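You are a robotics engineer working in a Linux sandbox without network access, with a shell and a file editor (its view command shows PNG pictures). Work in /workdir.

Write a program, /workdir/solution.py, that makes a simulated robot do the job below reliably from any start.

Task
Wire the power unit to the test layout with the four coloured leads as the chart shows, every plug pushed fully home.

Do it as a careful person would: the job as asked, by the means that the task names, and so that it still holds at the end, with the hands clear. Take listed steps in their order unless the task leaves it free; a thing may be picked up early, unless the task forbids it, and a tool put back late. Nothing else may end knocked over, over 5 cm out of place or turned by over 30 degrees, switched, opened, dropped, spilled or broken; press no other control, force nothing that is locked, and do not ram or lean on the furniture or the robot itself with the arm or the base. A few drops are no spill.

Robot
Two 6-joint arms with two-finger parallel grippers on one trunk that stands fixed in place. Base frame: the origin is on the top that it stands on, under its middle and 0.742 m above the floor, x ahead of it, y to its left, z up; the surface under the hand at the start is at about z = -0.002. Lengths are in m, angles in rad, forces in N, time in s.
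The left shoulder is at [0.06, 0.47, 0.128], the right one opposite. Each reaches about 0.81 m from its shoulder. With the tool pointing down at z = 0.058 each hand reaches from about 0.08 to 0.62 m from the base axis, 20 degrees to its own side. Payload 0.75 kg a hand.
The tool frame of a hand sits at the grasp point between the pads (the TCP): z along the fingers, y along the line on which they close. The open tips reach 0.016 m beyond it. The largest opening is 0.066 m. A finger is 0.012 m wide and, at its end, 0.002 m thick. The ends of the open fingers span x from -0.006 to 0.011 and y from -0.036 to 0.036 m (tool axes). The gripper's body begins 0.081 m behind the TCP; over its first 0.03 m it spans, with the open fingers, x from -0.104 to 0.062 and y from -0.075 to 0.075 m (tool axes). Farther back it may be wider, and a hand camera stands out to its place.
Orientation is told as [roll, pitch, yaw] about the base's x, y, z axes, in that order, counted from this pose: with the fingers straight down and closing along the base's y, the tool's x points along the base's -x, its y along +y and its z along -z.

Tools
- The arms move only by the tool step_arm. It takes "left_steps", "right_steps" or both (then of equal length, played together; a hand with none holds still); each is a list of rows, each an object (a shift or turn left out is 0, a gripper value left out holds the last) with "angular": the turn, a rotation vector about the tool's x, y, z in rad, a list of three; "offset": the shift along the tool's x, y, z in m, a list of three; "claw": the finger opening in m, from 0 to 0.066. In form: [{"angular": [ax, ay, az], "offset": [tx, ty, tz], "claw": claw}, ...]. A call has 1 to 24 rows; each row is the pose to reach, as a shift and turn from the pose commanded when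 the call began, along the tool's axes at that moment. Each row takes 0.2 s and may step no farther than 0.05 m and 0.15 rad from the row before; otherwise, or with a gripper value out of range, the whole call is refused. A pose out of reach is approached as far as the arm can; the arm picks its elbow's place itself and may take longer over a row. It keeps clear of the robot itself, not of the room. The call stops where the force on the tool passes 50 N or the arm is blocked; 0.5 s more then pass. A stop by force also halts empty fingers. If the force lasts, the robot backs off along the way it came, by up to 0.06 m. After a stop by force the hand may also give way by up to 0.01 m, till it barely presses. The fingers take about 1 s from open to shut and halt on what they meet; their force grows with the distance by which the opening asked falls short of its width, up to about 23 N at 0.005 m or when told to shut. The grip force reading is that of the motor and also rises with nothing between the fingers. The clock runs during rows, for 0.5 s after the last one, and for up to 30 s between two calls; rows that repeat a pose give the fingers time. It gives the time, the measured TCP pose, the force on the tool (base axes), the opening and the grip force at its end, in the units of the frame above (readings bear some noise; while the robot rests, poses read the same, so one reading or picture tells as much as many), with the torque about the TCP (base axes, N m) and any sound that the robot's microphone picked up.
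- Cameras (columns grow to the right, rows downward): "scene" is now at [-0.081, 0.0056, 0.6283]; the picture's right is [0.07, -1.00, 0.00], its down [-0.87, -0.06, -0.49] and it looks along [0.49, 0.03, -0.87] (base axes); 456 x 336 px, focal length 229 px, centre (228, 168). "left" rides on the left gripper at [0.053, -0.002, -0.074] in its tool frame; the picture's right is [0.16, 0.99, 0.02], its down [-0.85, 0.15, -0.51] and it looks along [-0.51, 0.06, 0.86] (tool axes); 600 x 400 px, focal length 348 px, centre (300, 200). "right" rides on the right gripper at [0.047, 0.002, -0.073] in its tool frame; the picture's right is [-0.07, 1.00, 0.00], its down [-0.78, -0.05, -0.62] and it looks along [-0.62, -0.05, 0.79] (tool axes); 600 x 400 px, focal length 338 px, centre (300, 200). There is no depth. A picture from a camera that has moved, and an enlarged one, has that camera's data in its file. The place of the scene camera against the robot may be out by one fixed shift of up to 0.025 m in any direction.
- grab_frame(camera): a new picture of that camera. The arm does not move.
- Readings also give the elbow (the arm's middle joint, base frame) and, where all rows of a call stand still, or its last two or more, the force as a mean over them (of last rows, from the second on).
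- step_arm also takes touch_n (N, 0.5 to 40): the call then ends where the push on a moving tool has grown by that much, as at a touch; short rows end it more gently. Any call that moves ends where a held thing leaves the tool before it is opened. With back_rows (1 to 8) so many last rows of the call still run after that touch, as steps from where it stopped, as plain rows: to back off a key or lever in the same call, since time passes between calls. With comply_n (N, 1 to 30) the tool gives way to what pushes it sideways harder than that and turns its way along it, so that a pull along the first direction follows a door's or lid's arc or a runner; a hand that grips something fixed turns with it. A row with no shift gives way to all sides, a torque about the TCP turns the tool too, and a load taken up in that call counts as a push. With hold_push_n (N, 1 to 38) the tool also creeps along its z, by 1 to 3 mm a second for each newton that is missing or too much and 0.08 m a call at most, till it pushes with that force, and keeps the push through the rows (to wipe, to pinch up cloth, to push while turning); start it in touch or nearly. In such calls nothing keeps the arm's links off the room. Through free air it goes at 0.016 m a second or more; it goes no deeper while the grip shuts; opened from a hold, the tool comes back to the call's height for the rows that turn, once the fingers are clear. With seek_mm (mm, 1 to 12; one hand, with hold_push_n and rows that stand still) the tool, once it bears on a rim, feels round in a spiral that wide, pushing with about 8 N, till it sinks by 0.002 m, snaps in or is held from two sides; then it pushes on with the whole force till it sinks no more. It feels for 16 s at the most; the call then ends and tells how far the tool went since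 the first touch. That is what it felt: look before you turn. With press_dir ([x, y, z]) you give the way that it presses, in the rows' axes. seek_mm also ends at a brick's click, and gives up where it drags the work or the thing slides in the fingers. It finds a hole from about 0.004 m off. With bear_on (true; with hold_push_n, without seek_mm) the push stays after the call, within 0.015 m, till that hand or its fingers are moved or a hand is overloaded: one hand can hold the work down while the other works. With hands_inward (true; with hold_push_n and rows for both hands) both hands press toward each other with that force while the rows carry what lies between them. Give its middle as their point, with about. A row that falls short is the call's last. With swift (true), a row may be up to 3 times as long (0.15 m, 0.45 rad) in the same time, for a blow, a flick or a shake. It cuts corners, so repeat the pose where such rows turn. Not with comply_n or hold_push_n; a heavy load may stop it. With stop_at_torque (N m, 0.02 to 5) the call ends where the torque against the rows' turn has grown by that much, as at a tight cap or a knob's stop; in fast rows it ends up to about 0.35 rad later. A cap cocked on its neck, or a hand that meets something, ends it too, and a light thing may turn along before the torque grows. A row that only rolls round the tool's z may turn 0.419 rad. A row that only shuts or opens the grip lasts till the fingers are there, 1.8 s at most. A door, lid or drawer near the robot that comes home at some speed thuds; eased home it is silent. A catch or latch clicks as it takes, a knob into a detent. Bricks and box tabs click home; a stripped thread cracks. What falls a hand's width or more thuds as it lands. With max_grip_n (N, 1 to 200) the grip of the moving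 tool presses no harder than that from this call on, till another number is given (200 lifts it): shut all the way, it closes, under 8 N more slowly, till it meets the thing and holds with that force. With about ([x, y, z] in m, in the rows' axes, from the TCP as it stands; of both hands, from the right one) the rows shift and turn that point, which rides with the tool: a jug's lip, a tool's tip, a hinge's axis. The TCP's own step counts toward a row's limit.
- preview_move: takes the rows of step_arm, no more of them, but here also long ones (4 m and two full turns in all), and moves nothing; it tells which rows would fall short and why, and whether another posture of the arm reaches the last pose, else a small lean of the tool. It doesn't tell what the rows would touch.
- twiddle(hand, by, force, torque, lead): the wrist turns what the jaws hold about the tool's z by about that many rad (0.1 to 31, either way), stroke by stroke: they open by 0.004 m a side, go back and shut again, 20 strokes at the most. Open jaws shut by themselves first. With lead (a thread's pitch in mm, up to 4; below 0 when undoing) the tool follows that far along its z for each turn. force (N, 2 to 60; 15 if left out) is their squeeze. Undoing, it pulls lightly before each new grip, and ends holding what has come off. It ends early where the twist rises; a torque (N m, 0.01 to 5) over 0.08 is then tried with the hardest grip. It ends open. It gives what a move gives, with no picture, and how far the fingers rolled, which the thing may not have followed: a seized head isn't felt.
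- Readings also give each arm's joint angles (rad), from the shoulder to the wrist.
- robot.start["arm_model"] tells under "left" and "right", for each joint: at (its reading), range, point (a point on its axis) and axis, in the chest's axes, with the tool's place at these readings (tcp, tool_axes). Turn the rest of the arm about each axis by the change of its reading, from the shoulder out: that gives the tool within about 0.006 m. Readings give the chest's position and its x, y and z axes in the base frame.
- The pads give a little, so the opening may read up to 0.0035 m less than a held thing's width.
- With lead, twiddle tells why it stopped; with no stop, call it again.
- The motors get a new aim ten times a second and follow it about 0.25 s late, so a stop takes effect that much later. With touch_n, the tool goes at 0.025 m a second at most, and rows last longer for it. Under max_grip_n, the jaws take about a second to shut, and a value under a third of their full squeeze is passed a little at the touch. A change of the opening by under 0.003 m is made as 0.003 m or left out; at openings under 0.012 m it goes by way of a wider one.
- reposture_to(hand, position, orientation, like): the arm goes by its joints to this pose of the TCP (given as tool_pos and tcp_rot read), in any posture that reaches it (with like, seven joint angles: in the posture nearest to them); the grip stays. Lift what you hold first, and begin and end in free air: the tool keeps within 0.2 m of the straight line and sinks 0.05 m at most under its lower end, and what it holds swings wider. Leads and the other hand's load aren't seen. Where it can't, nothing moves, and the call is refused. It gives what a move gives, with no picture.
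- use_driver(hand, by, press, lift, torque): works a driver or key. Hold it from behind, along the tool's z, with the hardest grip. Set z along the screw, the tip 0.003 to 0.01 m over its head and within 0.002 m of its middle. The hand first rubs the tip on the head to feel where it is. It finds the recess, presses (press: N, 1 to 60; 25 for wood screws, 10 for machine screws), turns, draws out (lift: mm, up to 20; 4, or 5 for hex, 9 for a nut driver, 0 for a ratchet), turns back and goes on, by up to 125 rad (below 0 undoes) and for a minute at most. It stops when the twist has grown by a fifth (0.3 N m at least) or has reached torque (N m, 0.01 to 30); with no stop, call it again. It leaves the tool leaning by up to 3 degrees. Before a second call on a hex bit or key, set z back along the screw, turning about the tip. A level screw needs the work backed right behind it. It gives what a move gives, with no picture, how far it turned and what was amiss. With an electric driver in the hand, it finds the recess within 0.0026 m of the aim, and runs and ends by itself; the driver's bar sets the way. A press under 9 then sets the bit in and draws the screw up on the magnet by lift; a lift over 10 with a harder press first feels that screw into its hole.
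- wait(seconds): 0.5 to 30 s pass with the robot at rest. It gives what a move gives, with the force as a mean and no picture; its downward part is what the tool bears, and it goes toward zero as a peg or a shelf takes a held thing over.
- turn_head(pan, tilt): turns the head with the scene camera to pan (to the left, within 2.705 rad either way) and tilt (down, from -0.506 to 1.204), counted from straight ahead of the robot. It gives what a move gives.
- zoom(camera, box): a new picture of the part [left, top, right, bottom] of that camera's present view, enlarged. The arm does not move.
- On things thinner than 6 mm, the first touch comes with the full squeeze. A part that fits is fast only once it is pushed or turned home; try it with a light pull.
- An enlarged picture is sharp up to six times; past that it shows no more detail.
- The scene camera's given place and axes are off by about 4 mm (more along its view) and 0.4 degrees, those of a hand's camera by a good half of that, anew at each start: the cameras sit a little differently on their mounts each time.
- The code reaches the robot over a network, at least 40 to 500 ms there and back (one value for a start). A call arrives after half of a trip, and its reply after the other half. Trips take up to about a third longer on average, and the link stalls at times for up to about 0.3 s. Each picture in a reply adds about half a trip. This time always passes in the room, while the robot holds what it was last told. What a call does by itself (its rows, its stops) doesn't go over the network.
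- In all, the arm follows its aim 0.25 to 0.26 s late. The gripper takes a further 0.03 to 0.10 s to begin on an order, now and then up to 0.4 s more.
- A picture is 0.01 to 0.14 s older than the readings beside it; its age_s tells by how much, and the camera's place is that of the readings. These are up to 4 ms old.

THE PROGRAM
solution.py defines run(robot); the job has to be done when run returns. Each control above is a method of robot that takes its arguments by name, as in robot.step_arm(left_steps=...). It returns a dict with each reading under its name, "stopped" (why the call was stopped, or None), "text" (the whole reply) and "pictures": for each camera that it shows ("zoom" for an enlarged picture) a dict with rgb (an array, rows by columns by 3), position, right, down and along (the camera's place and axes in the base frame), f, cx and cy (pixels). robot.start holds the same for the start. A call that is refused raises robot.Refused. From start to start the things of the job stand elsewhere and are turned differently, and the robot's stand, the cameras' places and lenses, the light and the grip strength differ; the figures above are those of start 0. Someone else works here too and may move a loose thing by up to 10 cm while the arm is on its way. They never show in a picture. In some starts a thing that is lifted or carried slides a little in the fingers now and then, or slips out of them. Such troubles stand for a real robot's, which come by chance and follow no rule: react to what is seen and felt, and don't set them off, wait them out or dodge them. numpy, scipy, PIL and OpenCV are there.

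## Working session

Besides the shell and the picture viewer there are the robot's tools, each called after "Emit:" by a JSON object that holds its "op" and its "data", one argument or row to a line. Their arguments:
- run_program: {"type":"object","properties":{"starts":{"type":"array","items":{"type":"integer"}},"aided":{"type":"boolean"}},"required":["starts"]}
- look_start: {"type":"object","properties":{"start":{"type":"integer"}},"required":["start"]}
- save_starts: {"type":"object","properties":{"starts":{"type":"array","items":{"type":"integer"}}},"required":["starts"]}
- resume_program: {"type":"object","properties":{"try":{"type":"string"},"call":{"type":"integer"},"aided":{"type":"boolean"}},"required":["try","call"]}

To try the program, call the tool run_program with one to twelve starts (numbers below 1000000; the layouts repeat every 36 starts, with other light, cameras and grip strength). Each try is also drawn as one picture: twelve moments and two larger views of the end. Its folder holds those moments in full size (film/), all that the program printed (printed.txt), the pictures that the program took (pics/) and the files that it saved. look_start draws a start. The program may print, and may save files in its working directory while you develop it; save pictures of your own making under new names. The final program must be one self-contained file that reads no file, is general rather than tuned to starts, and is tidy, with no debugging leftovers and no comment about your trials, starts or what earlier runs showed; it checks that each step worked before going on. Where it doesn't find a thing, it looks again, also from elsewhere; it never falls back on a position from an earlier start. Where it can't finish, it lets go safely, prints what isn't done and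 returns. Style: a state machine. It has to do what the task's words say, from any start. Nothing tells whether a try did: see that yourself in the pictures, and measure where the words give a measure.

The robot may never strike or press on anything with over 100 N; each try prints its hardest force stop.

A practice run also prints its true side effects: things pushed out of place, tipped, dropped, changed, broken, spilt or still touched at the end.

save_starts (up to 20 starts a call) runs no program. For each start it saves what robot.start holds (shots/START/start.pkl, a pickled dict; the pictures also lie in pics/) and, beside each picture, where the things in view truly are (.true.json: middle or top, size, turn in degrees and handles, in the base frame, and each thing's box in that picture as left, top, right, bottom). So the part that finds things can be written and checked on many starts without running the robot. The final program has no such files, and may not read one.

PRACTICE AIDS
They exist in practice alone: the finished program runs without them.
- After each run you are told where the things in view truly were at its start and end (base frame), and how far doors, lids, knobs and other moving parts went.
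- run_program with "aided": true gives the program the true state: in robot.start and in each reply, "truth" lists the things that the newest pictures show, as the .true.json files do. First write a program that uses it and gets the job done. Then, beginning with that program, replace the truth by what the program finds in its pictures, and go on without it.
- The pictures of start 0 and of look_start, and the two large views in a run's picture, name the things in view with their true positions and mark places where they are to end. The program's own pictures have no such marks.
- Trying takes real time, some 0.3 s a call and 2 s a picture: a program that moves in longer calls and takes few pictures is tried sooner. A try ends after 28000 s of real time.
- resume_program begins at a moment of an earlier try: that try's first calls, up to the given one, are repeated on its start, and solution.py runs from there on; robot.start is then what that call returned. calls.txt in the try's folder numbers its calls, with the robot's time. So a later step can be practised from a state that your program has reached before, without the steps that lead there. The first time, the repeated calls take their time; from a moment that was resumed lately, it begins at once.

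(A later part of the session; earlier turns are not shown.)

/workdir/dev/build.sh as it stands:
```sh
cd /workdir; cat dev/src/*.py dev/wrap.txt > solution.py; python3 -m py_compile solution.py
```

```bash
cd /workdir/dev; cat src/10_head.py src/20_arm.py
```

```text
"""Wires the power unit to the test layout as the chart shows."""
from contextlib import suppress
from dataclasses import dataclass, replace
from functools import cached_property
from itertools import product

import cv2
import numpy as np
from scipy import ndimage
from scipy.optimize import least_squares, linear_sum_assignment
from scipy.spatial.distance import cdist
from scipy.spatial.transform import Rotation

UP = np.array([0.0, 0.0, 1.0])
FINGERS_DOWN = np.diag([-1.0, 1.0, -1.0])
WIDE_OPEN = 0.066
PAD_GIVE = 0.0011                           # by so much the opening reads less than a held plug's width
GRIP = np.array([0.002, 0.0, 0.013])        # where a plug's middle belongs between the fingertips (tool axes)
BETWEEN = np.array([-0.6, 0.0, 0.8])        # a line of sight between the fingers (tool axes)
BEYOND = np.array([-0.28, 0.0, 0.96])       # one beyond their tips, where the whole width is in view
LEADS = {"red": (3, 0.68), "blue": (223, 0.72), "green": (141, 0.54), "yellow": (50, 0.68)}  # hue, saturation
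LIFT = 0.065                                # how high plugs are carried
CORD_REACH = 0.49                           # how far from its other end a plug is laid at most
RING_RADIUS = 0.008
SOCKET_HEIGHT = 0.034                       # of the sockets over the bench that their units stand on


# ---------------------------------------------------------------- geometry

def turn(vector):
    return cv2.Rodrigues(np.asarray(vector, float))[0]


def turn_vector(matrix):
    return Rotation.from_matrix(matrix).as_rotvec()


def unit(vector):
    return vector / np.linalg.norm(vector, axis=-1, keepdims=True)


def wrap(angle):
    return (angle + np.pi) % (2 * np.pi) - np.pi


def heading(yaw):
    return np.array([np.cos(yaw), np.sin(yaw), 0.0])


def hand_axes(yaw, tilt, roll=0.0):
    """Tool axes facing `yaw`, the fingers swung forward from straight down by `tilt`."""
    return turn([0, 0, yaw]) @ turn([roll, 0, 0]) @ turn([0, -tilt, 0]) @ FINGERS_DOWN


@dataclass
class Pose:
    p: np.ndarray
    R: np.ndarray

    @staticmethod
    def level(position, yaw=0.0):
        return Pose(np.array(position, float), turn([0, 0, yaw]))

    @staticmethod
    def putting(point, target, axes):
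        """The pose with these axes that has its own point at the target."""
        return Pose(target - axes @ point, axes)

    @property
    def yaw(self):
        return np.arctan2(self.R[1, 0], self.R[0, 0])

    def __matmul__(self, other):
        return Pose(self.p + self.R @ other.p, self.R @ other.R)

    def inverse(self):
        return Pose(-self.R.T @ self.p, self.R.T)

    def outer(self, points):
        return np.asarray(points) @ self.R.T + self.p

    def inner(self, points):
        return (np.asarray(points) - self.p) @ self.R

    def shifted(self, shift):
        return Pose(self.p + shift, self.R)

    def toward(self, other, part):
        return Pose(self.p + part * (other.p - self.p),
                    self.R @ turn(part * turn_vector(self.R.T @ other.R)))

    def steps_to(self, other, length, angle):
        return max(1, int(np.ceil(max(np.linalg.norm(other.p - self.p) / length,
                                      np.linalg.norm(turn_vector(self.R.T @ other.R)) / angle))))


class Setback(Exception):
    """A step did not work out; the state machine decides how to go on."""


# ---------------------------------------------------------------- arms

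class Chain:
    """Kinematics of one arm: waist, shoulder, elbow and a spherical wrist."""

    JOINTS = [0, 1, 3, 4, 5, 6]

    def __init__(self, model, chest):
        self.limits = np.array(model["range"])[self.JOINTS]
        self.points = np.array(model["point"])[self.JOINTS] + chest
        self.axes = unit(np.array(model["axis"])[self.JOINTS])
        self.tool = Pose(np.array(model["tcp"]) + chest, turn(turn_vector(np.array(model["tool_axes"]).T)))
        self.tool, self.points, self.axes = self.links(-np.array(model["at"])[self.JOINTS])
        self.wrist_in_tool = self.tool.inner(self.points[4])

    def links(self, q):
        """The tool's pose, and a point on each joint's axis with that axis."""
        R, shift, points, axes = np.eye(3), np.zeros(3), [], []
        for point, axis, angle in zip(self.points, self.axes, q):
            points.append(R @ point + shift)
            axes.append(R @ axis)
            R = R @ turn(axis * angle)
            shift = points[-1] - R @ point
        return Pose(shift, R) @ self.tool, np.array(points), np.array(axes)

    def pose(self, q):
        return self.links(q)[0]

    def jacobian(self, q, point):
        """How a point given in tool axes moves with each joint."""
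        tool, points, axes = self.links(q)
        return np.cross(axes, tool.outer(point) - points).T

    def joints(self, pose):
        """Joint angles for a pose, elbow up; they may lie outside the limits."""
        upper, fore = self.points[2] - self.points[1], self.points[4] - self.points[2]
        reach = pose.outer(self.wrist_in_tool) - self.points[1]
        a, b, c = (np.linalg.norm(v) for v in (upper, fore, reach))
        rise = [np.arcsin(v[2] / n) for v, n in ((upper, a), (fore, b), (reach, c))]
        at_shoulder = np.arccos(np.clip((a * a + c * c - b * b) / (2 * a * c), -1, 1))
        bend = np.arccos(np.clip((c * c - a * a - b * b) / (2 * a * b), -1, 1))
        q = np.zeros(6)
        q[0] = self.axes[0, 2] * wrap(np.arctan2(reach[1], reach[0]) - np.arctan2(upper[1], upper[0]))
        q[1] = rise[0] - rise[2] - at_shoulder
        q[2] = bend - rise[0] + rise[1]
        arm = turn(self.axes[0] * q[0]) @ turn(self.axes[1] * q[1]) @ turn(self.axes[2] * q[2])
        basis = np.column_stack([self.axes[3], self.axes[4], np.cross(self.axes[3], self.axes[4])])
        M = basis.T @ arm.T @ pose.R @ self.tool.R.T @ basis
        q[3] = np.arctan2(M[1, 0], -M[2, 0])
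        q[4] = np.arccos(np.clip(M[0, 0], -1, 1))
        q[5] = np.arctan2(M[0, 1], M[0, 2]) * np.sign(self.axes[3] @ self.axes[5])
        return q

    def weight_torque(self, q):
        tool, points, axes = self.links(q)
        masses = ((0.8, (points[1] + points[2]) / 2, 2), (0.7, (points[2] + points[4]) / 2, 3),
                  (0.9, 0.45 * points[4] + 0.55 * tool.p, 5))
        torque = np.zeros(6)
        for mass, centre, n in masses:
            torque[:n] += (np.cross(centre - points[:n], -9.8 * mass * UP) * axes[:n]).sum(1)
        return torque


class Arm:
    """One arm with its camera. Poses are true ones: the joints' zero errors are allowed for."""

    SAG = np.array([0, 2.8, 2.9, 8.0, 4.0, 0]) * 1e-3               # of each joint, per N m of the arm's weight
    GIVE = np.array([14, 3.5, 4.6, 14, 8, 27]) * 1e-3               # per N m of a push
    PLAY = np.array([4.0, 1.0, 2.0, 2.5, 1.5, 4.0]) * 1e-3          # how far friction holds it off its command
    PLAY_PER_TORQUE = np.array([0, 1.5, 1.3, 0, 2.0, 0]) * 1e-3
    MOST_LAG = 0.115                                                # a joint that trails much more counts as blocked

    def __init__(self, robot, name):
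        start, model = robot.start, robot.start["arm_model"][name]
        self.robot, self.name = robot, name
        self.side = 1 if name == "left" else -1
        self.chain = Chain(model, np.round(start["chest position"], 3))
        self.parked = Pose(np.array([0.37, 0.34 * self.side, 0.26]), hand_axes(0, 0.05))
        self.errors = np.zeros(12)
        self.read(start)
        self.mount = self.chain.pose(self.q).inverse() @ reported_pose(start["pictures"][name])
        self.lens = Picture(self, start, name)
        self.aim = self.chain.pose(self.q - self.sag(self.q))
        self.bias, self.slid = np.zeros(6), np.zeros(6)
        self.adrift, self.opening = True, WIDE_OPEN
        self.whites, self.heard = {}, ""

    def read(self, reply):
        rotation = Rotation.from_euler("xyz", reply[self.name + "_tcp_rot"]).as_matrix()
        self.q = self.chain.joints(Pose(np.array(reply[self.name + "_tool_pos"]), rotation @ FINGERS_DOWN))
        self.width = reply[self.name + "_grip_width"]
        self.force = np.array(reply.get(self.name + "_mean force", reply[self.name + "_force"]))

    def pose_at(self, q):
        return self.chain.pose(q + self.errors[:6])

    def joints_for(self, pose):
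        q = self.chain.joints(pose) - self.errors[:6]
        q[5] = wrap(q[5])
        return q

    def spins(self, start, end):
        """Whether the wrist has to go the long way round between two poses."""
        return abs(self.joints_for(end)[5] - self.joints_for(start)[5]) > np.pi

    @property
    def pose(self):
        return self.pose_at(self.q)

    @property
    def eye(self):
        """The camera's pose in tool axes."""
        return Pose(self.mount.p + self.errors[6:9], turn(self.errors[9:]) @ self.mount.R)

    @property
    def past_tips(self):
        """The line of sight through the middle between the fingertips (tool axes)."""
        return unit(np.array([-0.044, -self.eye.p[1], 0.09]))

    def sag(self, q):
        return self.SAG * self.chain.weight_torque(q)

    def play(self, q):
        """Half the width of the band in which friction holds each joint."""
        return self.PLAY + self.PLAY_PER_TORQUE * abs(self.chain.weight_torque(q))

    def send(self, aims, claw=None, **options):
        """Plays up to 24 commanded poses and learns from where the joints come to rest."""
        rows = [{"offset": self.aim.inner(aim.p).tolist(), "angular": turn_vector(self.aim.R.T @ aim.R).tolist()}
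                for aim in aims]
        if claw is not None:
            rows[0]["claw"] = float(claw)
        before, wanted = self.q, self.chain.joints(aims[-1]) - self.chain.joints(self.aim)
        reply = self.robot.step_arm(**{self.name + "_steps": rows}, **options)
        self.read(reply)
        self.heard += str(reply.get("heard", ""))
        self.aim = aims[-1]
        if reply["stopped"] or "out of reach" in reply["text"]:
            self.give_up(reply["stopped"] or "could not reach a pose")
        self.slid = np.sign(wanted) * (np.sign(wanted) * (self.q - before) > 0.002)

    def give_up(self, reason):
        self.aim, self.bias, self.adrift = self.chain.pose(self.q), np.zeros(6), True
        raise Setback(f"the {self.name} arm {reason}")

    def learn_friction(self):
        off = self.q - self.chain.joints(self.aim) - self.sag(self.q)
        play = self.play(self.q)
        if np.linalg.norm(self.force) < 4:
            self.bias = np.where(self.slid != 0, off + self.slid * play, np.clip(self.bias, off - play, off + play))

    def follow(self, path):
        """Moves through a list of joint angles; with a lead in the fingers it stops where the cord comes taut."""
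        aims, last = [], self.aim
        for q in path:
            aim = self.chain.pose(q - self.sag(q) - self.bias)
            n = last.steps_to(aim, 0.048, 0.14)
            aims += [last.toward(aim, (k + 1) / n) for k in range(n)]
            last = aim
        aims += [last] * 2
        while aims:
            n = len(aims) if len(aims) <= 20 else min(20, len(aims) - 4)
            self.send(aims[:n], **({"touch_n": 10} if self.opening == 0 else {}))
            aims = aims[n:]

    def glide(self, aim):
        n = min(self.aim.steps_to(aim, 0.008, 0.05), 20)
        self.send([self.aim.toward(aim, (k + 1) / n) for k in range(n)] + [aim] * 2)

    def aim_for(self, point, goal):
        """The command that brings the tool, and above all a point of it, to a pose in spite of friction.

        A joint that has to cross its friction band first is the least exact, so it rests where the others can do it.
        """
        shifts, turns = self.chain.jacobian(self.q, point), self.chain.links(self.q)[2].T
        effect = np.vstack([shifts, 0.04 * turns])
        wish = np.r_[goal.outer(point) - self.pose.outer(point), 0.04 * turn_vector(goal.R @ self.pose.R.T)]
        aimed, play = self.chain.joints(self.aim), self.play(self.q)
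        slack = self.q - aimed - self.sag(self.q) - self.bias
        options = []
        for moving in product((0, 1), repeat=6):
            step = np.linalg.lstsq(effect * moving, wish, rcond=None)[0]
            take_up = (np.sign(step) * play + slack) * moving
            options.append((np.sum((effect @ step - wish) ** 2) + np.sum((0.12 * shifts * take_up) ** 2),
                            step + take_up))
        return self.chain.pose(aimed + min(options, key=lambda option: option[0])[1])

    def settle(self, point, goal, tries=1):
        """Small moves toward a pose, till a point of the tool is read within a millimetre of its place."""
        for _ in range(tries):
            if np.linalg.norm(goal.outer(point) - self.pose.outer(point)) < 0.001:
                break
            self.glide(self.aim_for(point, goal))
            self.learn_friction()
            note("     settle", ((goal.outer(point) - self.pose.outer(point)) * 1000).round(1), self.force.round(0), np.degrees(np.linalg.norm(turn_vector(goal.R @ self.pose.R.T))).round(1))

    def grip(self, opening):
        if opening != self.opening:
            self.opening = opening
            self.send([self.aim] * 2, claw=opening)
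            if np.linalg.norm(self.force) > 6:
                self.relax()

    def pusher(self, point, direction):
        """Gives a function that pushes a point of the tool on along a level line, giving way up and down.

        It takes a force, for which each joint is led by as much as it will give, and a further lead along the line.
        """
        def push(force, lead):
            ahead = start.shifted(((self.pose.p - start.p) @ direction + lead) * direction)
            lag = aimed + self.joints_for(ahead) - q + give @ (force * direction + relief) - self.q
            self.glide(self.chain.pose(self.q + np.clip(lag, -self.MOST_LAG, self.MOST_LAG)))
            relief[2] += 0.6 * (self.force[2] - np.clip(self.force[2], -1.5, 1.5))

        aimed, start, q, relief = self.chain.joints(self.aim), self.pose, self.q, 0.8 * self.force
        give = self.GIVE[:, None] * self.chain.jacobian(q, point).T
        return push

    def relax(self):
        self.glide(self.chain.pose(self.q - self.sag(self.q) - self.bias))

    def anchor(self):
        """Commands the present pose outright, since after a stop the robot's aim is known only roughly."""
        q = self.q - self.sag(self.q)
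        aim = self.chain.pose(q)
        angles = Rotation.from_matrix(aim.R @ FINGERS_DOWN).as_euler("xyz")
        try:
            self.read(self.robot.reposture_to(hand=self.name, position=aim.p.tolist(), orientation=angles.tolist(),
                                              like=np.insert(q, 2, 0).tolist()))
        except self.robot.Refused as e:
            note("   !! anchor refused", e)
            return
        self.aim, self.bias, self.adrift = aim, np.zeros(6), False

    def viewpoint(self, target, sight, yaw, tilt, roll, distance):
        return Pose.putting(self.eye.p + distance * sight, target, hand_axes(yaw, tilt, roll))

    def look(self):
        return Picture(self, self.robot.grab_frame(camera=self.name), self.name)

    def zoom(self, points, span):
        """An enlarged picture that shows about `span` metres round one or more points."""
        seen = (self.pose @ self.eye).inner(np.atleast_2d(points))
        pixels, size = self.lens.pixels(seen), np.array(self.lens.rgb.shape[1::-1])
        needed = np.ptp(pixels, axis=0) + span / max(seen[:, 2].min(), 0.01) * self.lens.f
        half = size / 2 * np.clip(max(needed / size), 1 / 6, 1)
        middle = np.clip((pixels.min(0) + pixels.max(0)) / 2, half, size - half)
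        box = np.r_[middle - half, middle + half].round().astype(int).tolist()
        return Picture(self, self.robot.zoom(camera=self.name, box=box), "zoom")

    def balance(self):
        """Takes the bare bench in view as white; plain and enlarged pictures each have a colour cast of their own."""
        for picture in (self.look(), self.zoom(self.pose.p, 1.0)):
            self.whites[picture.kind] = np.median(picture.rgb[:100], axis=(0, 1))


def reported_pose(data):
    axes = np.column_stack([data["right"], data["down"], data["along"]])
    return Pose(np.array(data["position"], float), turn(turn_vector(axes)))


class Picture:
    """A hand camera's picture; its pose follows the arm's calibration as that improves."""

    def __init__(self, arm, reply, kind):
        data = reply["pictures"][kind]
        self.arm, self.kind, self.rgb, self.f = arm, kind, np.ascontiguousarray(data["rgb"]), float(data["f"])
        self.centre = np.array([data["cx"], data["cy"]]) - 0.5
        self.q = arm.chain.joints(reported_pose(data) @ arm.mount.inverse())
        self.tints, self.place, self.placed_with = {}, None, None

    @property
    def white(self):
        return self.arm.whites[self.kind]

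    @property
    def tool(self):
        return self.arm.pose_at(self.q)

    @property
    def camera(self):
        if self.placed_with is not self.arm.errors:
            self.placed_with, self.place = self.arm.errors, self.tool @ self.arm.eye
        return self.place

    @cached_property
    def rings(self):
        return find_rings(self)

    def pixels(self, seen):
        """Pixels of points given in camera axes."""
        return seen[..., :2] / np.maximum(seen[..., 2:], 1e-3) * self.f + self.centre

    def project(self, points):
        return self.pixels(self.camera.inner(points))

    def rays(self, pixels):
        flat = (np.asarray(pixels, float) - self.centre) / self.f
        return unit(np.concatenate([flat, np.ones_like(flat[..., :1])], -1)) @ self.camera.R.T

    def colours_at(self, points):
        """A picture of a grid of points; black where they are out of view."""
        return cv2.remap(self.rgb, self.project(points).astype(np.float32), None, cv2.INTER_LINEAR)

    def on_plane(self, pixels, point, normal):
        rays, eye = self.rays(pixels), self.camera.p
        return eye + rays * ((point - eye) @ normal / (rays @ normal))[..., None]
```

```bash
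cd /workdir/dev; cat src/40_room.py src/52_leads.py; cat resume.py; cat w.sh r.sh
```

```text
# ---------------------------------------------------------------- free space

@dataclass
class Block:
    """A box with rounded edges that the arms keep out of."""

    pose: Pose
    low: tuple
    high: tuple
    rounding: float = 0.0

    def distance(self, points):
        local = self.pose.inner(points)
        return np.linalg.norm(local - np.clip(local, self.low, self.high), axis=-1) - self.rounding


def hand_spheres(arm, opening):
    """Spheres (x, y, z, radius in tool axes) that enclose the fingers, the gripper and its cameras."""
    finger = [(0.007, 0.001, 0.015, 0.001), (-0.003, 0.001, 0.015, 0.001),
              (0.009, 0.004, 0.0, 0.004), (-0.006, 0.004, 0.0, 0.004),
              (0.012, 0.008, -0.02, 0.008), (-0.009, 0.008, -0.02, 0.008),
              (0.014, 0.012, -0.04, 0.013), (-0.012, 0.012, -0.04, 0.013),
              (0.01, 0.018, -0.066, 0.022), (-0.01, 0.018, -0.066, 0.022)]
    spheres = [(x, side * (y + opening / 2), z, radius) for x, y, z, radius in finger for side in (1, -1)]
    spheres += [(0, 0.05, -0.108, 0.03), (0, -0.05, -0.108, 0.03), (0, 0, -0.12, 0.042), (0, 0, -0.17, 0.045),
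                (-0.072, 0, -0.112, 0.036), (*(arm.mount.p + [0.004, 0, -0.012]), 0.026)]
    return np.array(spheres)


def arm_spheres(arm, q, opening):
    """Centres and radii of spheres round the whole arm; the upper arm's three come last."""
    tool, points, _ = arm.chain.links(q + arm.errors[:6])
    shoulder, elbow, wrist = points[[1, 2, 4]]
    corner = shoulder + 0.3 * (np.cos(q[1]) * UP + np.sin(q[1]) * unit((wrist - shoulder) * [1, 1, 0]))
    links = [wrist, (2 * wrist + elbow) / 3, (wrist + 2 * elbow) / 3, elbow,
             corner, (2 * corner + shoulder) / 3, (corner + 2 * shoulder) / 3]
    hand = hand_spheres(arm, opening)
    return np.vstack([tool.outer(hand[:, :3]), links]), np.r_[hand[:, 3], [0.05, 0.05, 0.05, 0.06, 0.03, 0.04, 0.04]]


class Room:
    """What stands round the robot, and ways for the arms that keep clear of it."""

    def __init__(self, arms):
        self.arms, self.bench = arms, 0.0
        origin = Pose.level([0, 0, 0])
        self.stands = [Block(origin, (0, 0, -1), (0, 0, 1), 0.06)]
        for arm in arms:
            foot = Pose.level(arm.chain.points[1] * [1, 1, 0])
            self.stands += [Block(foot, (-0.2, -0.06, -1), (0.068, 0.06, 0.04), 0.06),
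                            Block(foot, (0, 0, -1), (0, 0, 0.15), 0.05)]
        # Till the units have been found, the arms keep out of all the space where they and the wall may stand.
        self.furniture = [Block(origin, (0.3, -1, -1), (1, 1, 0.1)), Block(origin, (0.43, -1, -1), (1, 1, 0.28)),
                          Block(origin, (-1, 0.545, -1), (1, 1, 1))]
        self.plugs = []

    def furnish(self, panels):
        """Places the two units, what stands on and behind them, and the wall beside them."""
        self.bench = np.mean([panel.pose.p[2] for panel in panels]) - SOCKET_HEIGHT
        self.furniture = []
        for panel, ends in zip(panels, ((-2.4, 2.4), (-3.4, 2.65))):
            right, left = panel.spacing * np.array(ends)
            self.furniture += [Block(panel.pose, (0, right, -1), (1, left, 0.042)),
                               Block(panel.pose, (0.05, right, -1), (1, left, 0.1)),
                               Block(panel.pose, (0.12, -1, -1), (1, 1, 0.24))]
        self.furniture.append(Block(panels[0].pose, (-1, 0.333, -1), (1, 1, 1)))

    def clearance(self, arm, q, opening, planning=False):
        """The arm's least distance from anything, its joints' limits too; below zero where it cannot be.

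        For planning ahead the other arm counts as parked.
        """
        centres, radii = arm_spheres(arm, q, opening)
        other = self.arms[arm is self.arms[0]]
        others, sizes = arm_spheres(other, other.joints_for(other.parked) if planning else other.q, WIDE_OPEN)
        gaps = [block.distance(centres) - radii for block in self.furniture + self.plugs]
        gaps += [block.distance(centres[:-3]) - radii[:-3] for block in self.stands]
        gaps += [cdist(others, centres) - sizes[:, None] - radii - 0.03,
                 cdist(centres[-3:], centres[:-6]) - radii[-3:, None] - radii[:-6],
                 centres[:, 2] - radii - self.bench + 0.008,
                 0.3 * (np.r_[q - arm.chain.limits[:, 0], arm.chain.limits[:, 1] - q, q[[2, 4]] - 0.25] - 0.04)]
        return min(gap.min() for gap in gaps)

    def allows(self, arm, pose, opening, margin):
        return self.clearance(arm, arm.joints_for(pose), opening, planning=True) >= margin

    def leg(self, arm, start, end, straight):
        """Joint angles from start to end, the fingertips on a line if straight; None if that is not free."""
        first, last = arm.pose_at(start).outer(GRIP), arm.pose_at(end).outer(GRIP)
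        margin = min(0.012, self.clearance(arm, start, arm.width), self.clearance(arm, end, arm.width)) - 0.002
        count = int(max(abs(end - start).max() / 0.11, np.linalg.norm(last - first) / 0.025)) + 2
        path = [start]
        for part in np.linspace(0, 1, count + 1)[1:]:
            q = start + part * (end - start)
            if straight:
                q = arm.joints_for(Pose.putting(GRIP, first + part * (last - first), arm.pose_at(q).R))
            if abs(q - path[-1]).max() > 0.35 or self.clearance(arm, q, arm.width) < margin:
                return None
            path.append(q)
        return path[1:]

    def way(self, arm, pose):
        """A free way to the pose: direct, else over the top, else by the open space before the arm."""
        here, middle = arm.pose, np.array([0.24, 0.17 * arm.side, self.bench + 0.13])
        above = [end.shifted(max(0.0, middle[2] - end.p[2]) * UP) for end in (here, pose)]
        routes = [[], above[:1], above[1:], above]
        for shift in ([0, 0, 0], [0, -0.1 * arm.side, 0.05], [0.07, 0.1 * arm.side, 0.1]):
            ready = Pose(middle + shift, hand_axes(0, 0))
            routes += [[ready], [above[0], ready], [ready, above[1]], [above[0], ready, above[1]]]
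        for straight, stops in product((True, False), routes):
            corners = [arm.q] + [arm.joints_for(stop) for stop in stops + [pose]]
            if all(self.clearance(arm, q, arm.width) > -0.003 for q in corners[1:]):
                legs = [self.leg(arm, a, b, straight) for a, b in zip(corners, corners[1:])]
                if all(legs):
                    return sum(legs, [])
        return None

    def go(self, arm, pose):
        path = self.way(arm, pose)
        if path is None:
            raise Setback(f"no free way for the {arm.name} arm")
        arm.follow(path)
        arm.learn_friction()
        if np.linalg.norm(arm.pose.p - pose.p) > 0.025:
            arm.give_up("fell short of its goal")

    def varied(self, arm, poses, count, known):
        """So many of the free poses, as unlike each other and the known postures as can be, in a short tour."""
        free = [(pose, arm.joints_for(pose)) for pose in poses if self.allows(arm, pose, arm.width, 0.025)]
        chosen, tour, last = [], [], arm.q
        while free and len(chosen) < count:
            apart = cdist([q for _, q in free], [arm.q] + known + [q for _, q in chosen]).min(1)
            chosen.append(free.pop(apart.argmax()))
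        while chosen:
            pose, last = chosen.pop(cdist([last], [q for _, q in chosen]).argmin())
            tour.append(pose)
        return tour

    def reach(self, arm, poses, margin=0.015):
        """Goes to the first of the poses that is free; tells whether there was one."""
        for pose in poses:
            if self.allows(arm, pose, arm.width, margin) and self.way(arm, pose):
                self.go(arm, pose)
                return True
        return False

    def face(self, arm, target, sight, stances, margin=0.015):
        """Points the camera at the target from the first free stance: (yaw, tilt, roll, distance)."""
        return self.reach(arm, (arm.viewpoint(target, sight, *stance) for stance in stances), margin)


def lead_points(picture, room, colour):
    """Where on the bench the picture shows a lead, and half the lead's thickness at each of these points."""
    mask = cv2.medianBlur((tint(picture, colour) > 0.22).astype(np.uint8), 3)
    rays, eye = picture.rays(np.column_stack([columns, rows])), picture.camera
    keep = rays[:, 2] < -0.35
    for height in (0.2, 0.13, 0.07, SOCKET_HEIGHT, 0.005):
        points = eye.p + rays * min(room.bench + height - eye.p[2], 0) / np.minimum(rays[:, 2:], -0.35)
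        for block in room.furniture + room.plugs:
            keep &= block.distance(points) > 0
        for block in room.stands:
            keep &= block.distance(points) > -0.02
    inside = cv2.distanceTransform(mask, cv2.DIST_L2, 5)[rows, columns] - 0.7
    return points[keep], (inside * eye.inner(points)[:, 2] / picture.f)[keep]


def thinned(points, step):
    return np.unique(np.round(points / step), axis=0) * step


def plug_spots(points, thickness):
    """The middles of the places where a lead is as thick as a plug."""
    thick, spots = points[thickness > 0.0042], []
    while len(thick):
        near = np.linalg.norm(thick - thick[0], axis=1) < 0.03
        spots.append(thick[near].mean(0))
        thick = thick[~near]
    return spots


def plug_near(picture, room, colour, place, width):
    """The plug of a colour that lies nearest to a place in an enlarged picture, or None."""
    points, thickness = lead_points(picture, room, colour)
    spots = plug_spots(points, thickness)
    if not spots:
        return None
    middle = min(spots, key=lambda spot: np.linalg.norm(spot - place))

    def filled(yaw):
        x, y, _ = Pose.level(middle, yaw).inner(points[::5]).T / width
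        return np.sum((abs(y) < np.where(x > -Plug.FACE, 0.55, 0.3)) & (x < Plug.FACE) & (x > Plug.TAIL - 0.3))

    def resting(yaw, pitch, roll):
        plug = Plug(colour, Pose(middle, turn([0, 0, yaw]) @ turn([0, pitch, 0])), width, roll)
        plug.pose.p = picture.on_plane(picture.project(middle), (room.bench + plug.rise) * UP, UP)
        return plug

    yaw = max(np.linspace(-np.pi, np.pi, 72), key=filled)
    guesses = [resting(yaw + about, pitch, roll)
               for pitch, about, roll in product((0, 0.6), (0, np.pi), (0, 0.5, -0.5))]
    plug = best_fit(guesses, picture, LYING, 0.92)
    beside = [points[abs(plug.pose.inner(points)[:, 1]) > 0.013]]
    for other in set(LEADS) - {colour}:
        points, thickness = lead_points(picture, room, other)
        beside.append(points[thickness > 0.0005])
    plug.beside = thinned(np.vstack(beside), 0.001)
    return plug


"""resume.py RUN CALL STATE COLOUR SIDE(left/right) [python]: writes solution.py that goes on from that moment"""
from lib import *
import re,base64,zlib,subprocess
run,i,st,col,side=sys.argv[1],int(sys.argv[2]),*sys.argv[3:6];extra=sys.argv[6] if len(sys.argv)>6 else 'pass'
L,arms,P,panels=calibrated(run)
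start={k:v for k,v in L[0][2].items() if k not in('truth','pictures')};start['pictures']={c:dict(p) for c,p in L[0][2]['pictures'].items()}
lines=[l for l in open(f'/workdir/runs/{run}/out.txt') if l.startswith('[') and int(l[1:l.index(']')])<=i]
home=[re.findall(r"'([^']*)'",l) for l in lines if '== release' in l]
held=[[float(x) for x in re.findall(r'-?\d+\.\d*',l)] for l in lines if ' held ' in l][-1]
bench=float([l for l in lines if ' bench ' in l and 'both' in l][-1].split()[-1])
hand=[l for l in lines if ' == ' in l][-1].split()[3]
D=dict(start=start,E={h:a.errors for h,a in arms.items()},W={h:a.whites for h,a in arms.items()},V=[p.values for p in panels],home=home,held=held,bench=bench,hand=hand)
blob=base64.b64encode(zlib.compress(pickle.dumps(D))).decode()
subprocess.run(['sh','/workdir/dev/build.sh'])
open('/workdir/solution.py','a').write(f'''
def _run(robot):
    import base64,zlib
    D=_pickle.loads(zlib.decompress(base64.b64decode("{blob}")))
    for p in D['start']['pictures'].values(): p['rgb']=np.zeros((400,600,3),np.uint8)
    robot.start=D['start'];j=Job(robot);now=robot.wait(seconds=0.5)
    for a in j.arms:
        a.errors=D['E'][a.name];a.whites=D['W'][a.name];a.read(now);a.opening=0.0 if a.width<0.016 else a.width;a.anchor()
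    j.panels=[Panel(v) for v in D['V']];j.calibrated=True;j.room.furnish(j.panels);j.room.bench=D['bench'];j.heights=[D['bench']];keep(j)
    for arm,panel,name,order in zip(j.arms,j.panels,("power unit","test layout"),((0,1,2,3),(2,0,3,1))):
        for c,k in zip(LEADS,order):
            so=panel.socket(k);sv,t=max([(e,plugging_tilts(j.room,e,so)) for e in (arm,j.arms[arm is j.arms[0]])],key=lambda o:min(len(o[1]),2))
            j.task=Connection(c,name,so,arm.side,arm,sv,t or PLUGGING_TILTS);j.connections.append(j.task);j.mark([c,name] in D['home'])
    j.task=[t for t in j.connections if t.colour=="{col}" and t.side=={1 if side=='left' else -1}][0]
    j.arm=j.arms[D['hand']=='right'];v=D['held'];j.widths=[v[6]/1000];j.cords={{c:np.zeros((0,3)) for c in LEADS}}
    j.held=Pose(GRIP,FINGERS_DOWN)@Pose(np.array(v[:3])/1000,Rotation.from_euler('ZYX',[v[3],v[4],0],degrees=True).as_matrix())
    {extra}
    state=j.{st}
    while state and state!=getattr(j,"stop",j.scan_bench):
        note("==",state.__name__);state=state()
''')
# short view: troubles and pushes only
for r in "$@"; do echo "--- $r"; sh /workdir/dev/v.sh $r | grep -v -e ' seen ' -e ' held ' -e ' hole ' -e ' seat ' -e ' both ' -e 'shut 0.01[01]' -e labels -e ' cpu ' | sed 's/\(CAL 0.....[0-9]\)[0-9]*\( \[[^]]*\]\).*/\1\2/' | cut -c1-130 | awk '/PUSHED 0 True/{s=s" "$5; next}{print} END{print "ok:" s}'; done
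grep -v 'hardest' /workdir/runs/$1/out.txt | sed 's/  */ /g; s/\[ /[/g; s/ \]/]/g; s/about=//; s/tilt=//; s/roll=//; s/along=//; s/opening=//' | awk -F'[][]' -v a=$2 -v b=$3 '$2>=a && $2<=b' | cut -c1-120
```

```bash
cd /workdir/dev; grep -n -e '==' -e option -e spot -e drag -e shut -e ': the' ../runs/038_start204/out.txt | grep -v begin_round | awk 'NR>0' | cut -c1-170 | sed -n 1,140p
```

```text
2:[0] == find_units right None
3:[8] == locate_units right None
5:[29] == survey left None
7:[75] == balance_colours right None
8:[82] == read_chart left None
14:[97] == scan_bench right None
15:[100]    spot blue [ 0.064 -0.132  0.005] blue [  67.9 -130.2   14.8] ypr [-151.2   33.7   21. ] w 12.59 m 0.31
16:[101]    spot green [ 0.246 -0.097  0.005] green [245.4 -97.9   5.9] ypr [-130.4    0.1    0.2] w 12.49 m 1.00
17:[102]    spot yellow [ 0.175 -0.147  0.005] yellow [ 175.3 -148.4    6.1] ypr [-109.4    0.3    0.8] w 12.58 m 1.00
18:[105]    spot red [ 0.285 -0.273  0.005] red [ 284.9 -274.     6. ] ypr [-53.9  -0.5   0.1] w 12.55 m 1.00
19:[110]    spot blue [ 0.054 -0.139  0.005] blue [  53.5 -140.3    5.8] ypr [-140.    -0.3    1.2] w 12.47 m 0.93
20:[112] == choose right None
21:[112]    option red Grasp(about=0, tilt=0.38, roll=0, along=-0.002, opening=0.027, crowded=False)
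22:[112]    option blue Grasp(about=3.141592653589793, tilt=0.0, roll=0, along=-0.002, opening=0.027, crowded=False)
23:[112]    option green Grasp(about=3.141592653589793, tilt=0.0, roll=0, along=-0.002, opening=0.027, crowded=False)
24:[112]    option yellow Grasp(about=0, tilt=0.27, roll=-0.11, along=-0.002, opening=0.027, crowded=False)
25:[112] == approach right ('red', 'test layout')
29:[117] == pick_up right ('red', 'test layout')
34:[122]    shut 0.0112 [-0.17  1.27  5.33]
36:[124] == carry right ('red', 'test layout')
37:[126] == line_up right ('red', 'test layout')
41:[129] == enter right ('red', 'test layout')
47:[134] == push_home right ('red', 'test layout')
59:[145] == press_flush right ('red', 'test layout')
64:[150] == release right ('red', 'test layout')
67:[153] == check_socket right ('red', 'test layout')
70:[156] == scan_bench right ('red', 'test layout')
71:[159]    spot green [ 0.246 -0.098  0.005] green [245.6 -99.    6.3] ypr [-130.6    0.5    1.6] w 12.48 m 1.00
72:[160]    spot yellow [ 0.175 -0.148  0.005] yellow [ 175.5 -148.3    6.5] ypr [-109.4    0.3    0.7] w 12.56 m 1.00
73:[167]    spot blue [ 0.054 -0.139  0.005] blue [  53.4 -140.4    6.1] ypr [-140.3    0.3    2.5] w 12.41 m 0.94
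74:[169] == choose right ('red', 'test layout')
75:[169]    option blue Grasp(about=3.141592653589793, tilt=0.0, roll=0, along=-0.002, opening=0.027, crowded=False)
76:[169]    option green None
77:[169]    option yellow Grasp(about=0, tilt=0.27, roll=-0.11, along=-0.002, opening=0.027, crowded=False)
78:[169] == approach right ('yellow', 'test layout')
81:[174] == choose right ('yellow', 'test layout')
82:[174]    option blue Grasp(about=3.141592653589793, tilt=0.0, roll=0, along=-0.002, opening=0.027, crowded=False)
83:[174]    option green None
84:[174]    option yellow Grasp(about=0, tilt=0.38, roll=-0.11, along=-0.002, opening=0.021, crowded=False)
85:[174] == approach right ('yellow', 'test layout')
89:[179] == pick_up right ('yellow', 'test layout')
95:[185]    shut 0.0112 [ 0.7  -0.14  2.9 ]
97:[187] == carry right ('yellow', 'test layout')
98:[189] == line_up right ('yellow', 'test layout')
102:[192] == enter right ('yellow', 'test layout')
109:[198] == push_home right ('yellow', 'test layout')
121:[209] == press_flush right ('yellow', 'test layout')
126:[214] == release right ('yellow', 'test layout')
129:[217] == check_socket right ('yellow', 'test layout')
132:[220] == scan_bench right ('yellow', 'test layout')
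133:[223]    spot blue [ 0.053 -0.139  0.005] blue [  53.3 -139.8    6.6] ypr [-140.3    0.6    0.5] w 12.46 m 1.00
134:[224]    spot green [ 0.246 -0.098  0.005] green [245.5 -98.8   6.6] ypr [-130.5    0.3    2. ] w 12.46 m 1.00
135:[232] == choose right ('yellow', 'test layout')
136:[232]    option blue Grasp(about=3.141592653589793, tilt=0.0, roll=0, along=-0.002, opening=0.027, crowded=False)
137:[232]    option green None
138:[232] == approach right ('blue', 'test layout')
142:[238] == pick_up right ('blue', 'test layout')
148:[244]    shut 0.0112 [0.21 0.11 0.7 ]
150:[246] == lay_down right ('blue', 'test layout')
153:[249] == let_go right ('blue', 'test layout')
155:[252] == scan_bench right ('blue', 'test layout')
156:[256]    spot blue [ 0.136 -0.145  0.005] blue [ 137.7 -145.9    6.4] ypr [-63.3   0.    2.4] w 12.40 m 1.00
157:[257]    spot green [ 0.245 -0.098  0.005] green [245.3 -98.9   6.6] ypr [-131.2   -1.    -1.6] w 12.50 m 1.00
158:[265] == choose right ('blue', 'test layout')
159:[265]    option blue Grasp(about=0, tilt=0.38, roll=0, along=-0.002, opening=0.027, crowded=False)
160:[265]    option green None
161:[265] == approach right ('blue', 'test layout')
165:[270] == pick_up right ('blue', 'test layout')
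171:[276]    shut 0.0112 [ 0.88 -0.48  2.96]
173:[278] == carry right ('blue', 'test layout')
174:[280] == line_up right ('blue', 'test layout')
177:[283] == withdraw right ('blue', 'test layout')
178:[284] == lay_down right ('blue', 'test layout')
181:[287] == let_go right ('blue', 'test layout')
183:[290] == scan_bench right ('blue', 'test layout')
184:[294]    spot blue [0.07  0.197 0.005] None
185:[295]    spot blue [ 0.243 -0.025  0.005] blue [243.8 -26.    6.5] ypr [-2.9 -0.4 -0.4] w 12.46 m 1.00
186:[296]    spot green [ 0.246 -0.098  0.005] green [245.6 -99.    6.6] ypr [-130.7   -0.3    2.6] w 12.49 m 0.99
187:[304] == choose right ('blue', 'test layout')
188:[304]    option blue Grasp(about=0, tilt=0.38, roll=0, along=-0.002, opening=0.027, crowded=False)
189:[304]    option green None
190:[304] == approach right ('blue', 'test layout')
194:[309] == pick_up right ('blue', 'test layout')
199:[314]    shut 0.0112 [-0.2   0.41  2.03]
201:[316] == carry right ('blue', 'test layout')
202:[318] == line_up right ('blue', 'test layout')
206:[321] == enter right ('blue', 'test layout')
213:[327] == push_home right ('blue', 'test layout')
226:[339] == press_flush right ('blue', 'test layout')
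231:[344] == release right ('blue', 'test layout')
234:[347] == check_socket right ('blue', 'test layout')
237:[352] == scan_bench right ('blue', 'test layout')
238:[355]    spot green [ 0.246 -0.098  0.005] green [245.7 -98.9   6.6] ypr [-130.8    0.1    0.8] w 12.45 m 1.00
239:[363] == choose right ('blue', 'test layout')
240:[363]    option green None
241:[363] == drag_clear right ('green', 'test layout')
242:[363]    drag [0.2663 0.1374 0.0161] [ 0.2425 -0.409   0.0437]
248:[374]    shut 0.0017 [-0.21  0.16  2.83]
249:[377] == let_go right ('green', 'test layout')
251:[381] == scan_bench right ('green', 'test layout')
252:[385]    spot green [ 0.254 -0.083  0.005] green [255.  -81.6   6.7] ypr [60.8 -0.3  0.3] w 12.50 m 1.00
253:[386]    spot green [ 0.279 -0.125  0.005] green [ 278.5 -124.3    6.7] ypr [77.6 -0.1 -2.2] w 12.51 m 0.98
254:[394] == choose right ('green', 'test layout')
255:[394]    option green None
256:[394] == drag_clear right ('green', 'test layout')
257:[394]    drag [ 0.2643 -0.1662  0.0165] [ 0.2469 -0.2323  0.0437]
263:[406]    shut 0.0 [-0.44 -0.18  0.08]
264:[406] drag_clear: the fingers did not close on the green cord
265:[406] == let_go right ('green', 'test layout')
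267:[409] == scan_bench right ('green', 'test layout')
268:[414]    spot green [ 0.255 -0.083  0.005] green [255.  -81.7   6.7] ypr [60.3  0.1 -0.8] w 12.50 m 1.00
269:[415]    spot green [ 0.279 -0.125  0.005] green [ 278.4 -124.1    8.9] ypr [ 79.8  -1.6 -19.8] w 12.51 m 0.89
270:[422]    spot green [ 0.282 -0.13   0.005] green [ 278.7 -122.4   10.9] ypr [ 82.    0.2 -16.1] w 13.06 m 0.36
271:[422] == choose right ('green', 'test layout')
272:[422]    option green None
273:[422] == drag_clear right ('green', 'test layout')
274:[422]    drag [ 0.2681 -0.1634  0.0165] [ 0.2231 -0.2095  0.0424]
280:[433]    shut 0.0 [0.25 0.62 0.5 ]
281:[433] drag_clear: the fingers did not close on the green cord
282:[433] == let_go right ('green', 'test layout')
284:[436] == scan_bench right ('green', 'test layout')
285:[441]    spot green [ 0.255 -0.082  0.005] green [255.1 -81.6   6.7] ypr [60.2 -0.3 -0.2] w 12.48 m 0.99
286:[442]    spot green [ 0.282 -0.124  0.005] green [ 281.8 -123.9    6.6] ypr [79.7 -0.2 -4.1] w 12.47 m 0.98
287:[450] == choose right ('green', 'test layout')
288:[450]    option green None
289:[450] == drag_clear right ('green', 'test layout')
290:[450]    drag [ 0.2775 -0.158   0.0165] [ 0.2249 -0.2025  0.0437]
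297:[463]    shut 0.0 [-0.38 -1.65  1.25]
298:[463] drag_clear: the fingers did not close on the green cord
299:[463] == let_go right ('green', 'test layout')
301:[466] == scan_bench right ('green', 'test layout')
302:[470]    spot green [ 0.254 -0.083  0.005] green [255.3 -81.3   6.7] ypr [58.9 -0.8 -0.2] w 12.48 m 0.98
303:[471]    spot green [ 0.291 -0.127  0.005] green [ 290.6 -126.7    6.8] ypr [74.9 -0.  -8.4] w 12.55 m 1.00
304:[479] == choose right ('green', 'test layout')
305:[479]    option green None
306:[479] == drag_clear right ('green', 'test layout')
307:[479]    drag [ 0.2788 -0.1576  0.0165] [ 0.2215 -0.1985  0.0436]
312:[488]    shut 0.0 [-0.28 -0.5   4.99]
313:[488] drag_clear: the fingers did not close on the green cord
314:[488] == let_go right ('green', 'test layout')
```

```bash
cd /workdir/dev; cat pp.py; sed -n 350,392p ../runs/038_start204/calls.txt | cut -c1-110; python3 pp.py 038_start204 3 1 354 355 357 383 385 386
```

```text
import sys
from lib import *
run=sys.argv[1];cols=int(sys.argv[2]);sc=float(sys.argv[3]);want=[int(x) for x in sys.argv[4:]]
L=load(run);ims=[]
for i in want:
    for c,p in L[i][2]['pictures'].items():
        ims.append(label(np.ascontiguousarray(p['rgb'][::-1,::-1]),i))
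show(ims,cols,sc)
350 577.1 s step_arm
351 581.8 s step_arm
352 581.9 s zoom
353 585.3 s step_arm
354 585.4 s grab_frame
355 585.6 s zoom
356 588.9 s step_arm
357 589.0 s grab_frame
358 591.8 s step_arm
359 592.0 s grab_frame
360 595.5 s step_arm
361 595.7 s grab_frame
362 598.6 s step_arm
363 598.8 s grab_frame
364 600.6 s step_arm
365 604.9 s step_arm
366 606.7 s step_arm
367 608.4 s step_arm
368 609.6 s step_arm
369 610.8 s step_arm
370 612.1 s step_arm
371 613.3 s step_arm
372 614.8 s step_arm
373 616.2 s step_arm
374 617.5 s step_arm
375 620.0 s step_arm
376 640.0 s step_arm
377 644.1 s step_arm
378 645.3 s step_arm
379 647.2 s step_arm
380 648.4 s step_arm
381 650.9 s step_arm
382 652.5 s step_arm
383 656.8 s step_arm
384 656.9 s grab_frame
385 657.1 s zoom
386 657.5 s zoom
387 660.8 s step_arm
388 660.9 s grab_frame
389 663.7 s step_arm
390 663.8 s grab_frame
391 667.2 s step_arm
392 667.3 s grab_frame
```

View /workdir/tmp/m.png

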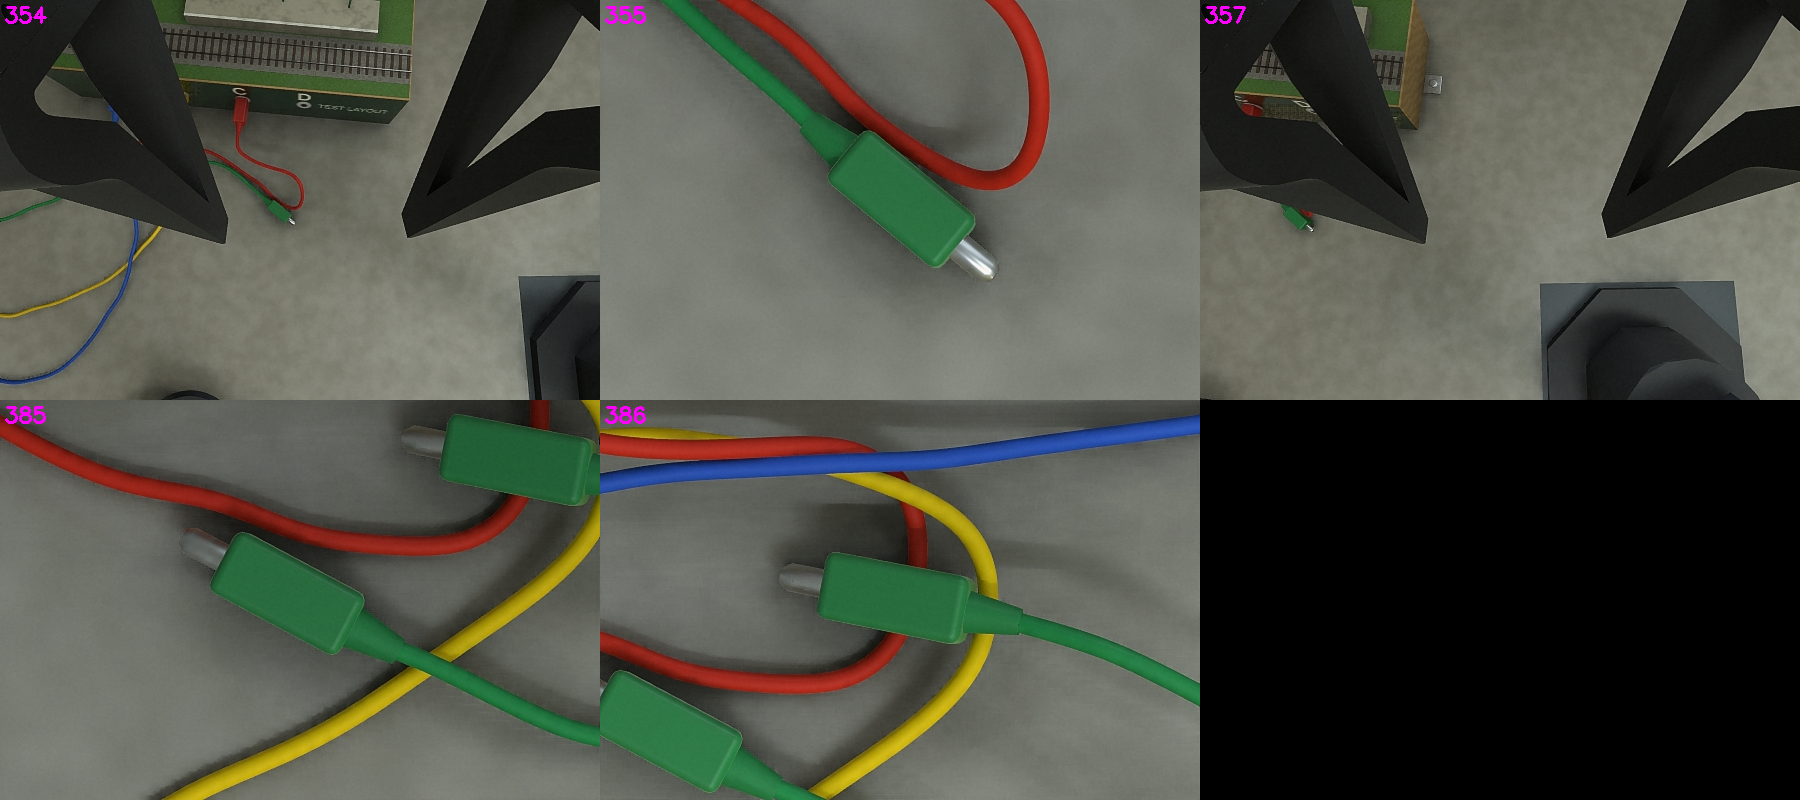

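```bash
cd /workdir/dev; cp -r src src_038; python3 resume.py 038_start204 352 scan_bench green right "j.scan_bench();j.task.attempts=5;j.choose();note(j.grasp);j.scan_bench=j.approach;j.stop=j.begin_round"; tail -8 ../solution.py
```

```text
            j.task=Connection(c,name,so,arm.side,arm,sv,t or PLUGGING_TILTS);j.connections.append(j.task);j.mark([c,name] in D['home'])
    j.task=[t for t in j.connections if t.colour=="green" and t.side==-1][0]
    j.arm=j.arms[D['hand']=='right'];v=D['held'];j.widths=[v[6]/1000];j.cords={c:np.zeros((0,3)) for c in LEADS}
    j.held=Pose(GRIP,FINGERS_DOWN)@Pose(np.array(v[:3])/1000,Rotation.from_euler('ZYX',[v[3],v[4],0],degrees=True).as_matrix())
    j.scan_bench();j.task.attempts=5;j.choose();note(j.grasp);j.scan_bench=j.approach;j.stop=j.begin_round
    state=j.scan_bench
    while state and state!=getattr(j,"stop",j.scan_bench):
        note("==",state.__name__);state=state()
```

Emit:
{"op": "resume_program", "data": {
  "try": "038_start204",
  "call": 352
}}

```text
start 204: the program ran to its end; ended at 627 s after 28 calls; force stops 0; side effects: wr green lead b is still touched; wr red lead is still touched; picture: runs/042_start204/film.png
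truly, at the start (base frame, m): red lead middle [0.305, 0.011, 0.003]; red plug middle [0.343, 0.296, 0.006], turned -125.0 degrees; red plug middle [0.284, -0.271, 0.006], turned 61.0 degrees; blue lead middle [0.102, 0.128, 0.002]; blue plug middle [0.221, 0.361, 0.006], turned 13.0 degrees; blue plug middle [0.051, -0.14, 0.006], turned 104.0 degrees; green lead middle [0.284, 0.169, 0.002]; green plug middle [0.372, 0.416, 0.006], turned 98.0 degrees; green plug middle [0.243, -0.095, 0.006], turned 24.0 degrees; yellow lead middle [0.19, 0.142, 0.002]; yellow plug middle [0.309, 0.396, 0.006], turned 16.0 degrees; yellow plug middle [0.174, -0.147, 0.006], turned 130.0 degrees; brown model paint pot middle [0.574, -0.394, 0.022], turned -122.0 degrees; test layout chart middle [0.603, 0.102, 0.127], turned -96.0 degrees; yellow model paint pot middle [0.581, -0.347, 0.022], turned -90.0 degrees
truly, at the end (base frame, m): red lead middle [0.306, -0.004, 0.027]; red plug middle [0.34, 0.253, 0.006], turned -131.0 degrees; red plug middle [0.347, -0.06, 0.033], turned -107.0 degrees; blue lead middle [0.165, 0.161, 0.007]; blue plug middle [0.222, 0.363, 0.006], turned 27.0 degrees; blue plug middle [0.36, 0.071, 0.033], turned -111.0 degrees; green lead middle [0.295, 0.134, 0.015]; green plug middle [0.368, 0.41, 0.006], turned 93.0 degrees; green plug middle [0.257, -0.15, 0.07], turned 124.0 degrees; yellow lead middle [0.208, 0.175, 0.007]; yellow plug middle [0.31, 0.397, 0.006], turned 171.0 degrees; yellow plug middle [0.354, 0.006, 0.033], turned -165.0 degrees; grey model paint pot middle [0.575, -0.243, 0.022], turned 43.0 degrees; test layout chart middle [0.603, 0.102, 0.127], turned -96.0 degrees; yellow model paint pot middle [0.581, -0.347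, 0.022], turned -90.0 degrees; brown model paint pot middle [0.574, -0.394, 0.022], turned -122.0 degrees
self.send(aims[:n], **({"touch_n": 10} if self.opening == 0 else {}))
    ~~~~~~~~~^^^^^^^^^^^^^^^^^^^^^^^^^^^^^^^^^^^^^^^^^^^^^^^^^^^^^^^^^^^^
  File "solution.py", line 239, in send
    self.give_up(reply["stopped"] or "could not reach a pose")
    ~~~~~~~~~~~~^^^^^^^^^^^^^^^^^^^^^^^^^^^^^^^^^^^^^^^^^^^^^^
  File "solution.py", line 244, in give_up
    raise Setback(f"the {self.name} arm {reason}")
<run_path>.Setback: the right arm stopped in row 6 (right hand): the force on the tool changed by as much as was asked; the commanded pose now lies on the row's line, as far along as the tool got
```

```bash
cd /workdir/dev; sh r.sh 042_start204 0 40
```

```text
[6] spot green [0.246 -0.098 0.005] green [245.6 -98.8 6.6] ypr [-131. -0.4 -0.6] w 12.49 m 1.00
[14] option green Grasp(3.141592653589793, 0.0, 0, -0.002, 0.027, crowded=True)
[14] Grasp(3.141592653589793, 0.0, 0, -0.002, 0.027, crowded=True)
[14] == approach
[17] seen green [245.8 -99. 6.3] ypr [-130.6 0.5 1.1] w 12.43 m 1.00
[19] seen green [245.9 -99. 6.4] ypr [-130.9 -0.4 0.9] w 12.47 m 0.93
[19] both green [245.8 -99. 6.6] ypr [-130.7 0.1 1.1] w 12.42 m 0.93 bench 0.0003
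[19] == pick_up
[20] settle [0.7 1.1 0.2] [-1. -2. 1.] 0.2
[21] settle [-1.7 -0.5 1.1] [-1. -2. 0.] 0.3
[22] settle [0.3 -1.6 -1.3] [-0. -1. 0.] 0.7
[23] settle [0.4 -0.2 -0.9] [0. 0. 1.] 0.4
[24] settle [0. 0.5 0.1] [0. 1. 1.] 0.1
[25] shut 0.0116 [-0.07 0.07 1.11]
[27] held green [-1.4 -0.1 0.6] ypr [-179.8 -3.4 5.6] w 12.45 m 0.70 0.0126
[27] == lay_down
[27] lay at [0.305 -0.34 0.0065] -1.1
[28] !! stopped in row 6 (right hand): the force on the tool changed by as much as was asked; the commanded pose now lie
[28] Traceback (most recent call last):
[28] cpu 3.280632324
```

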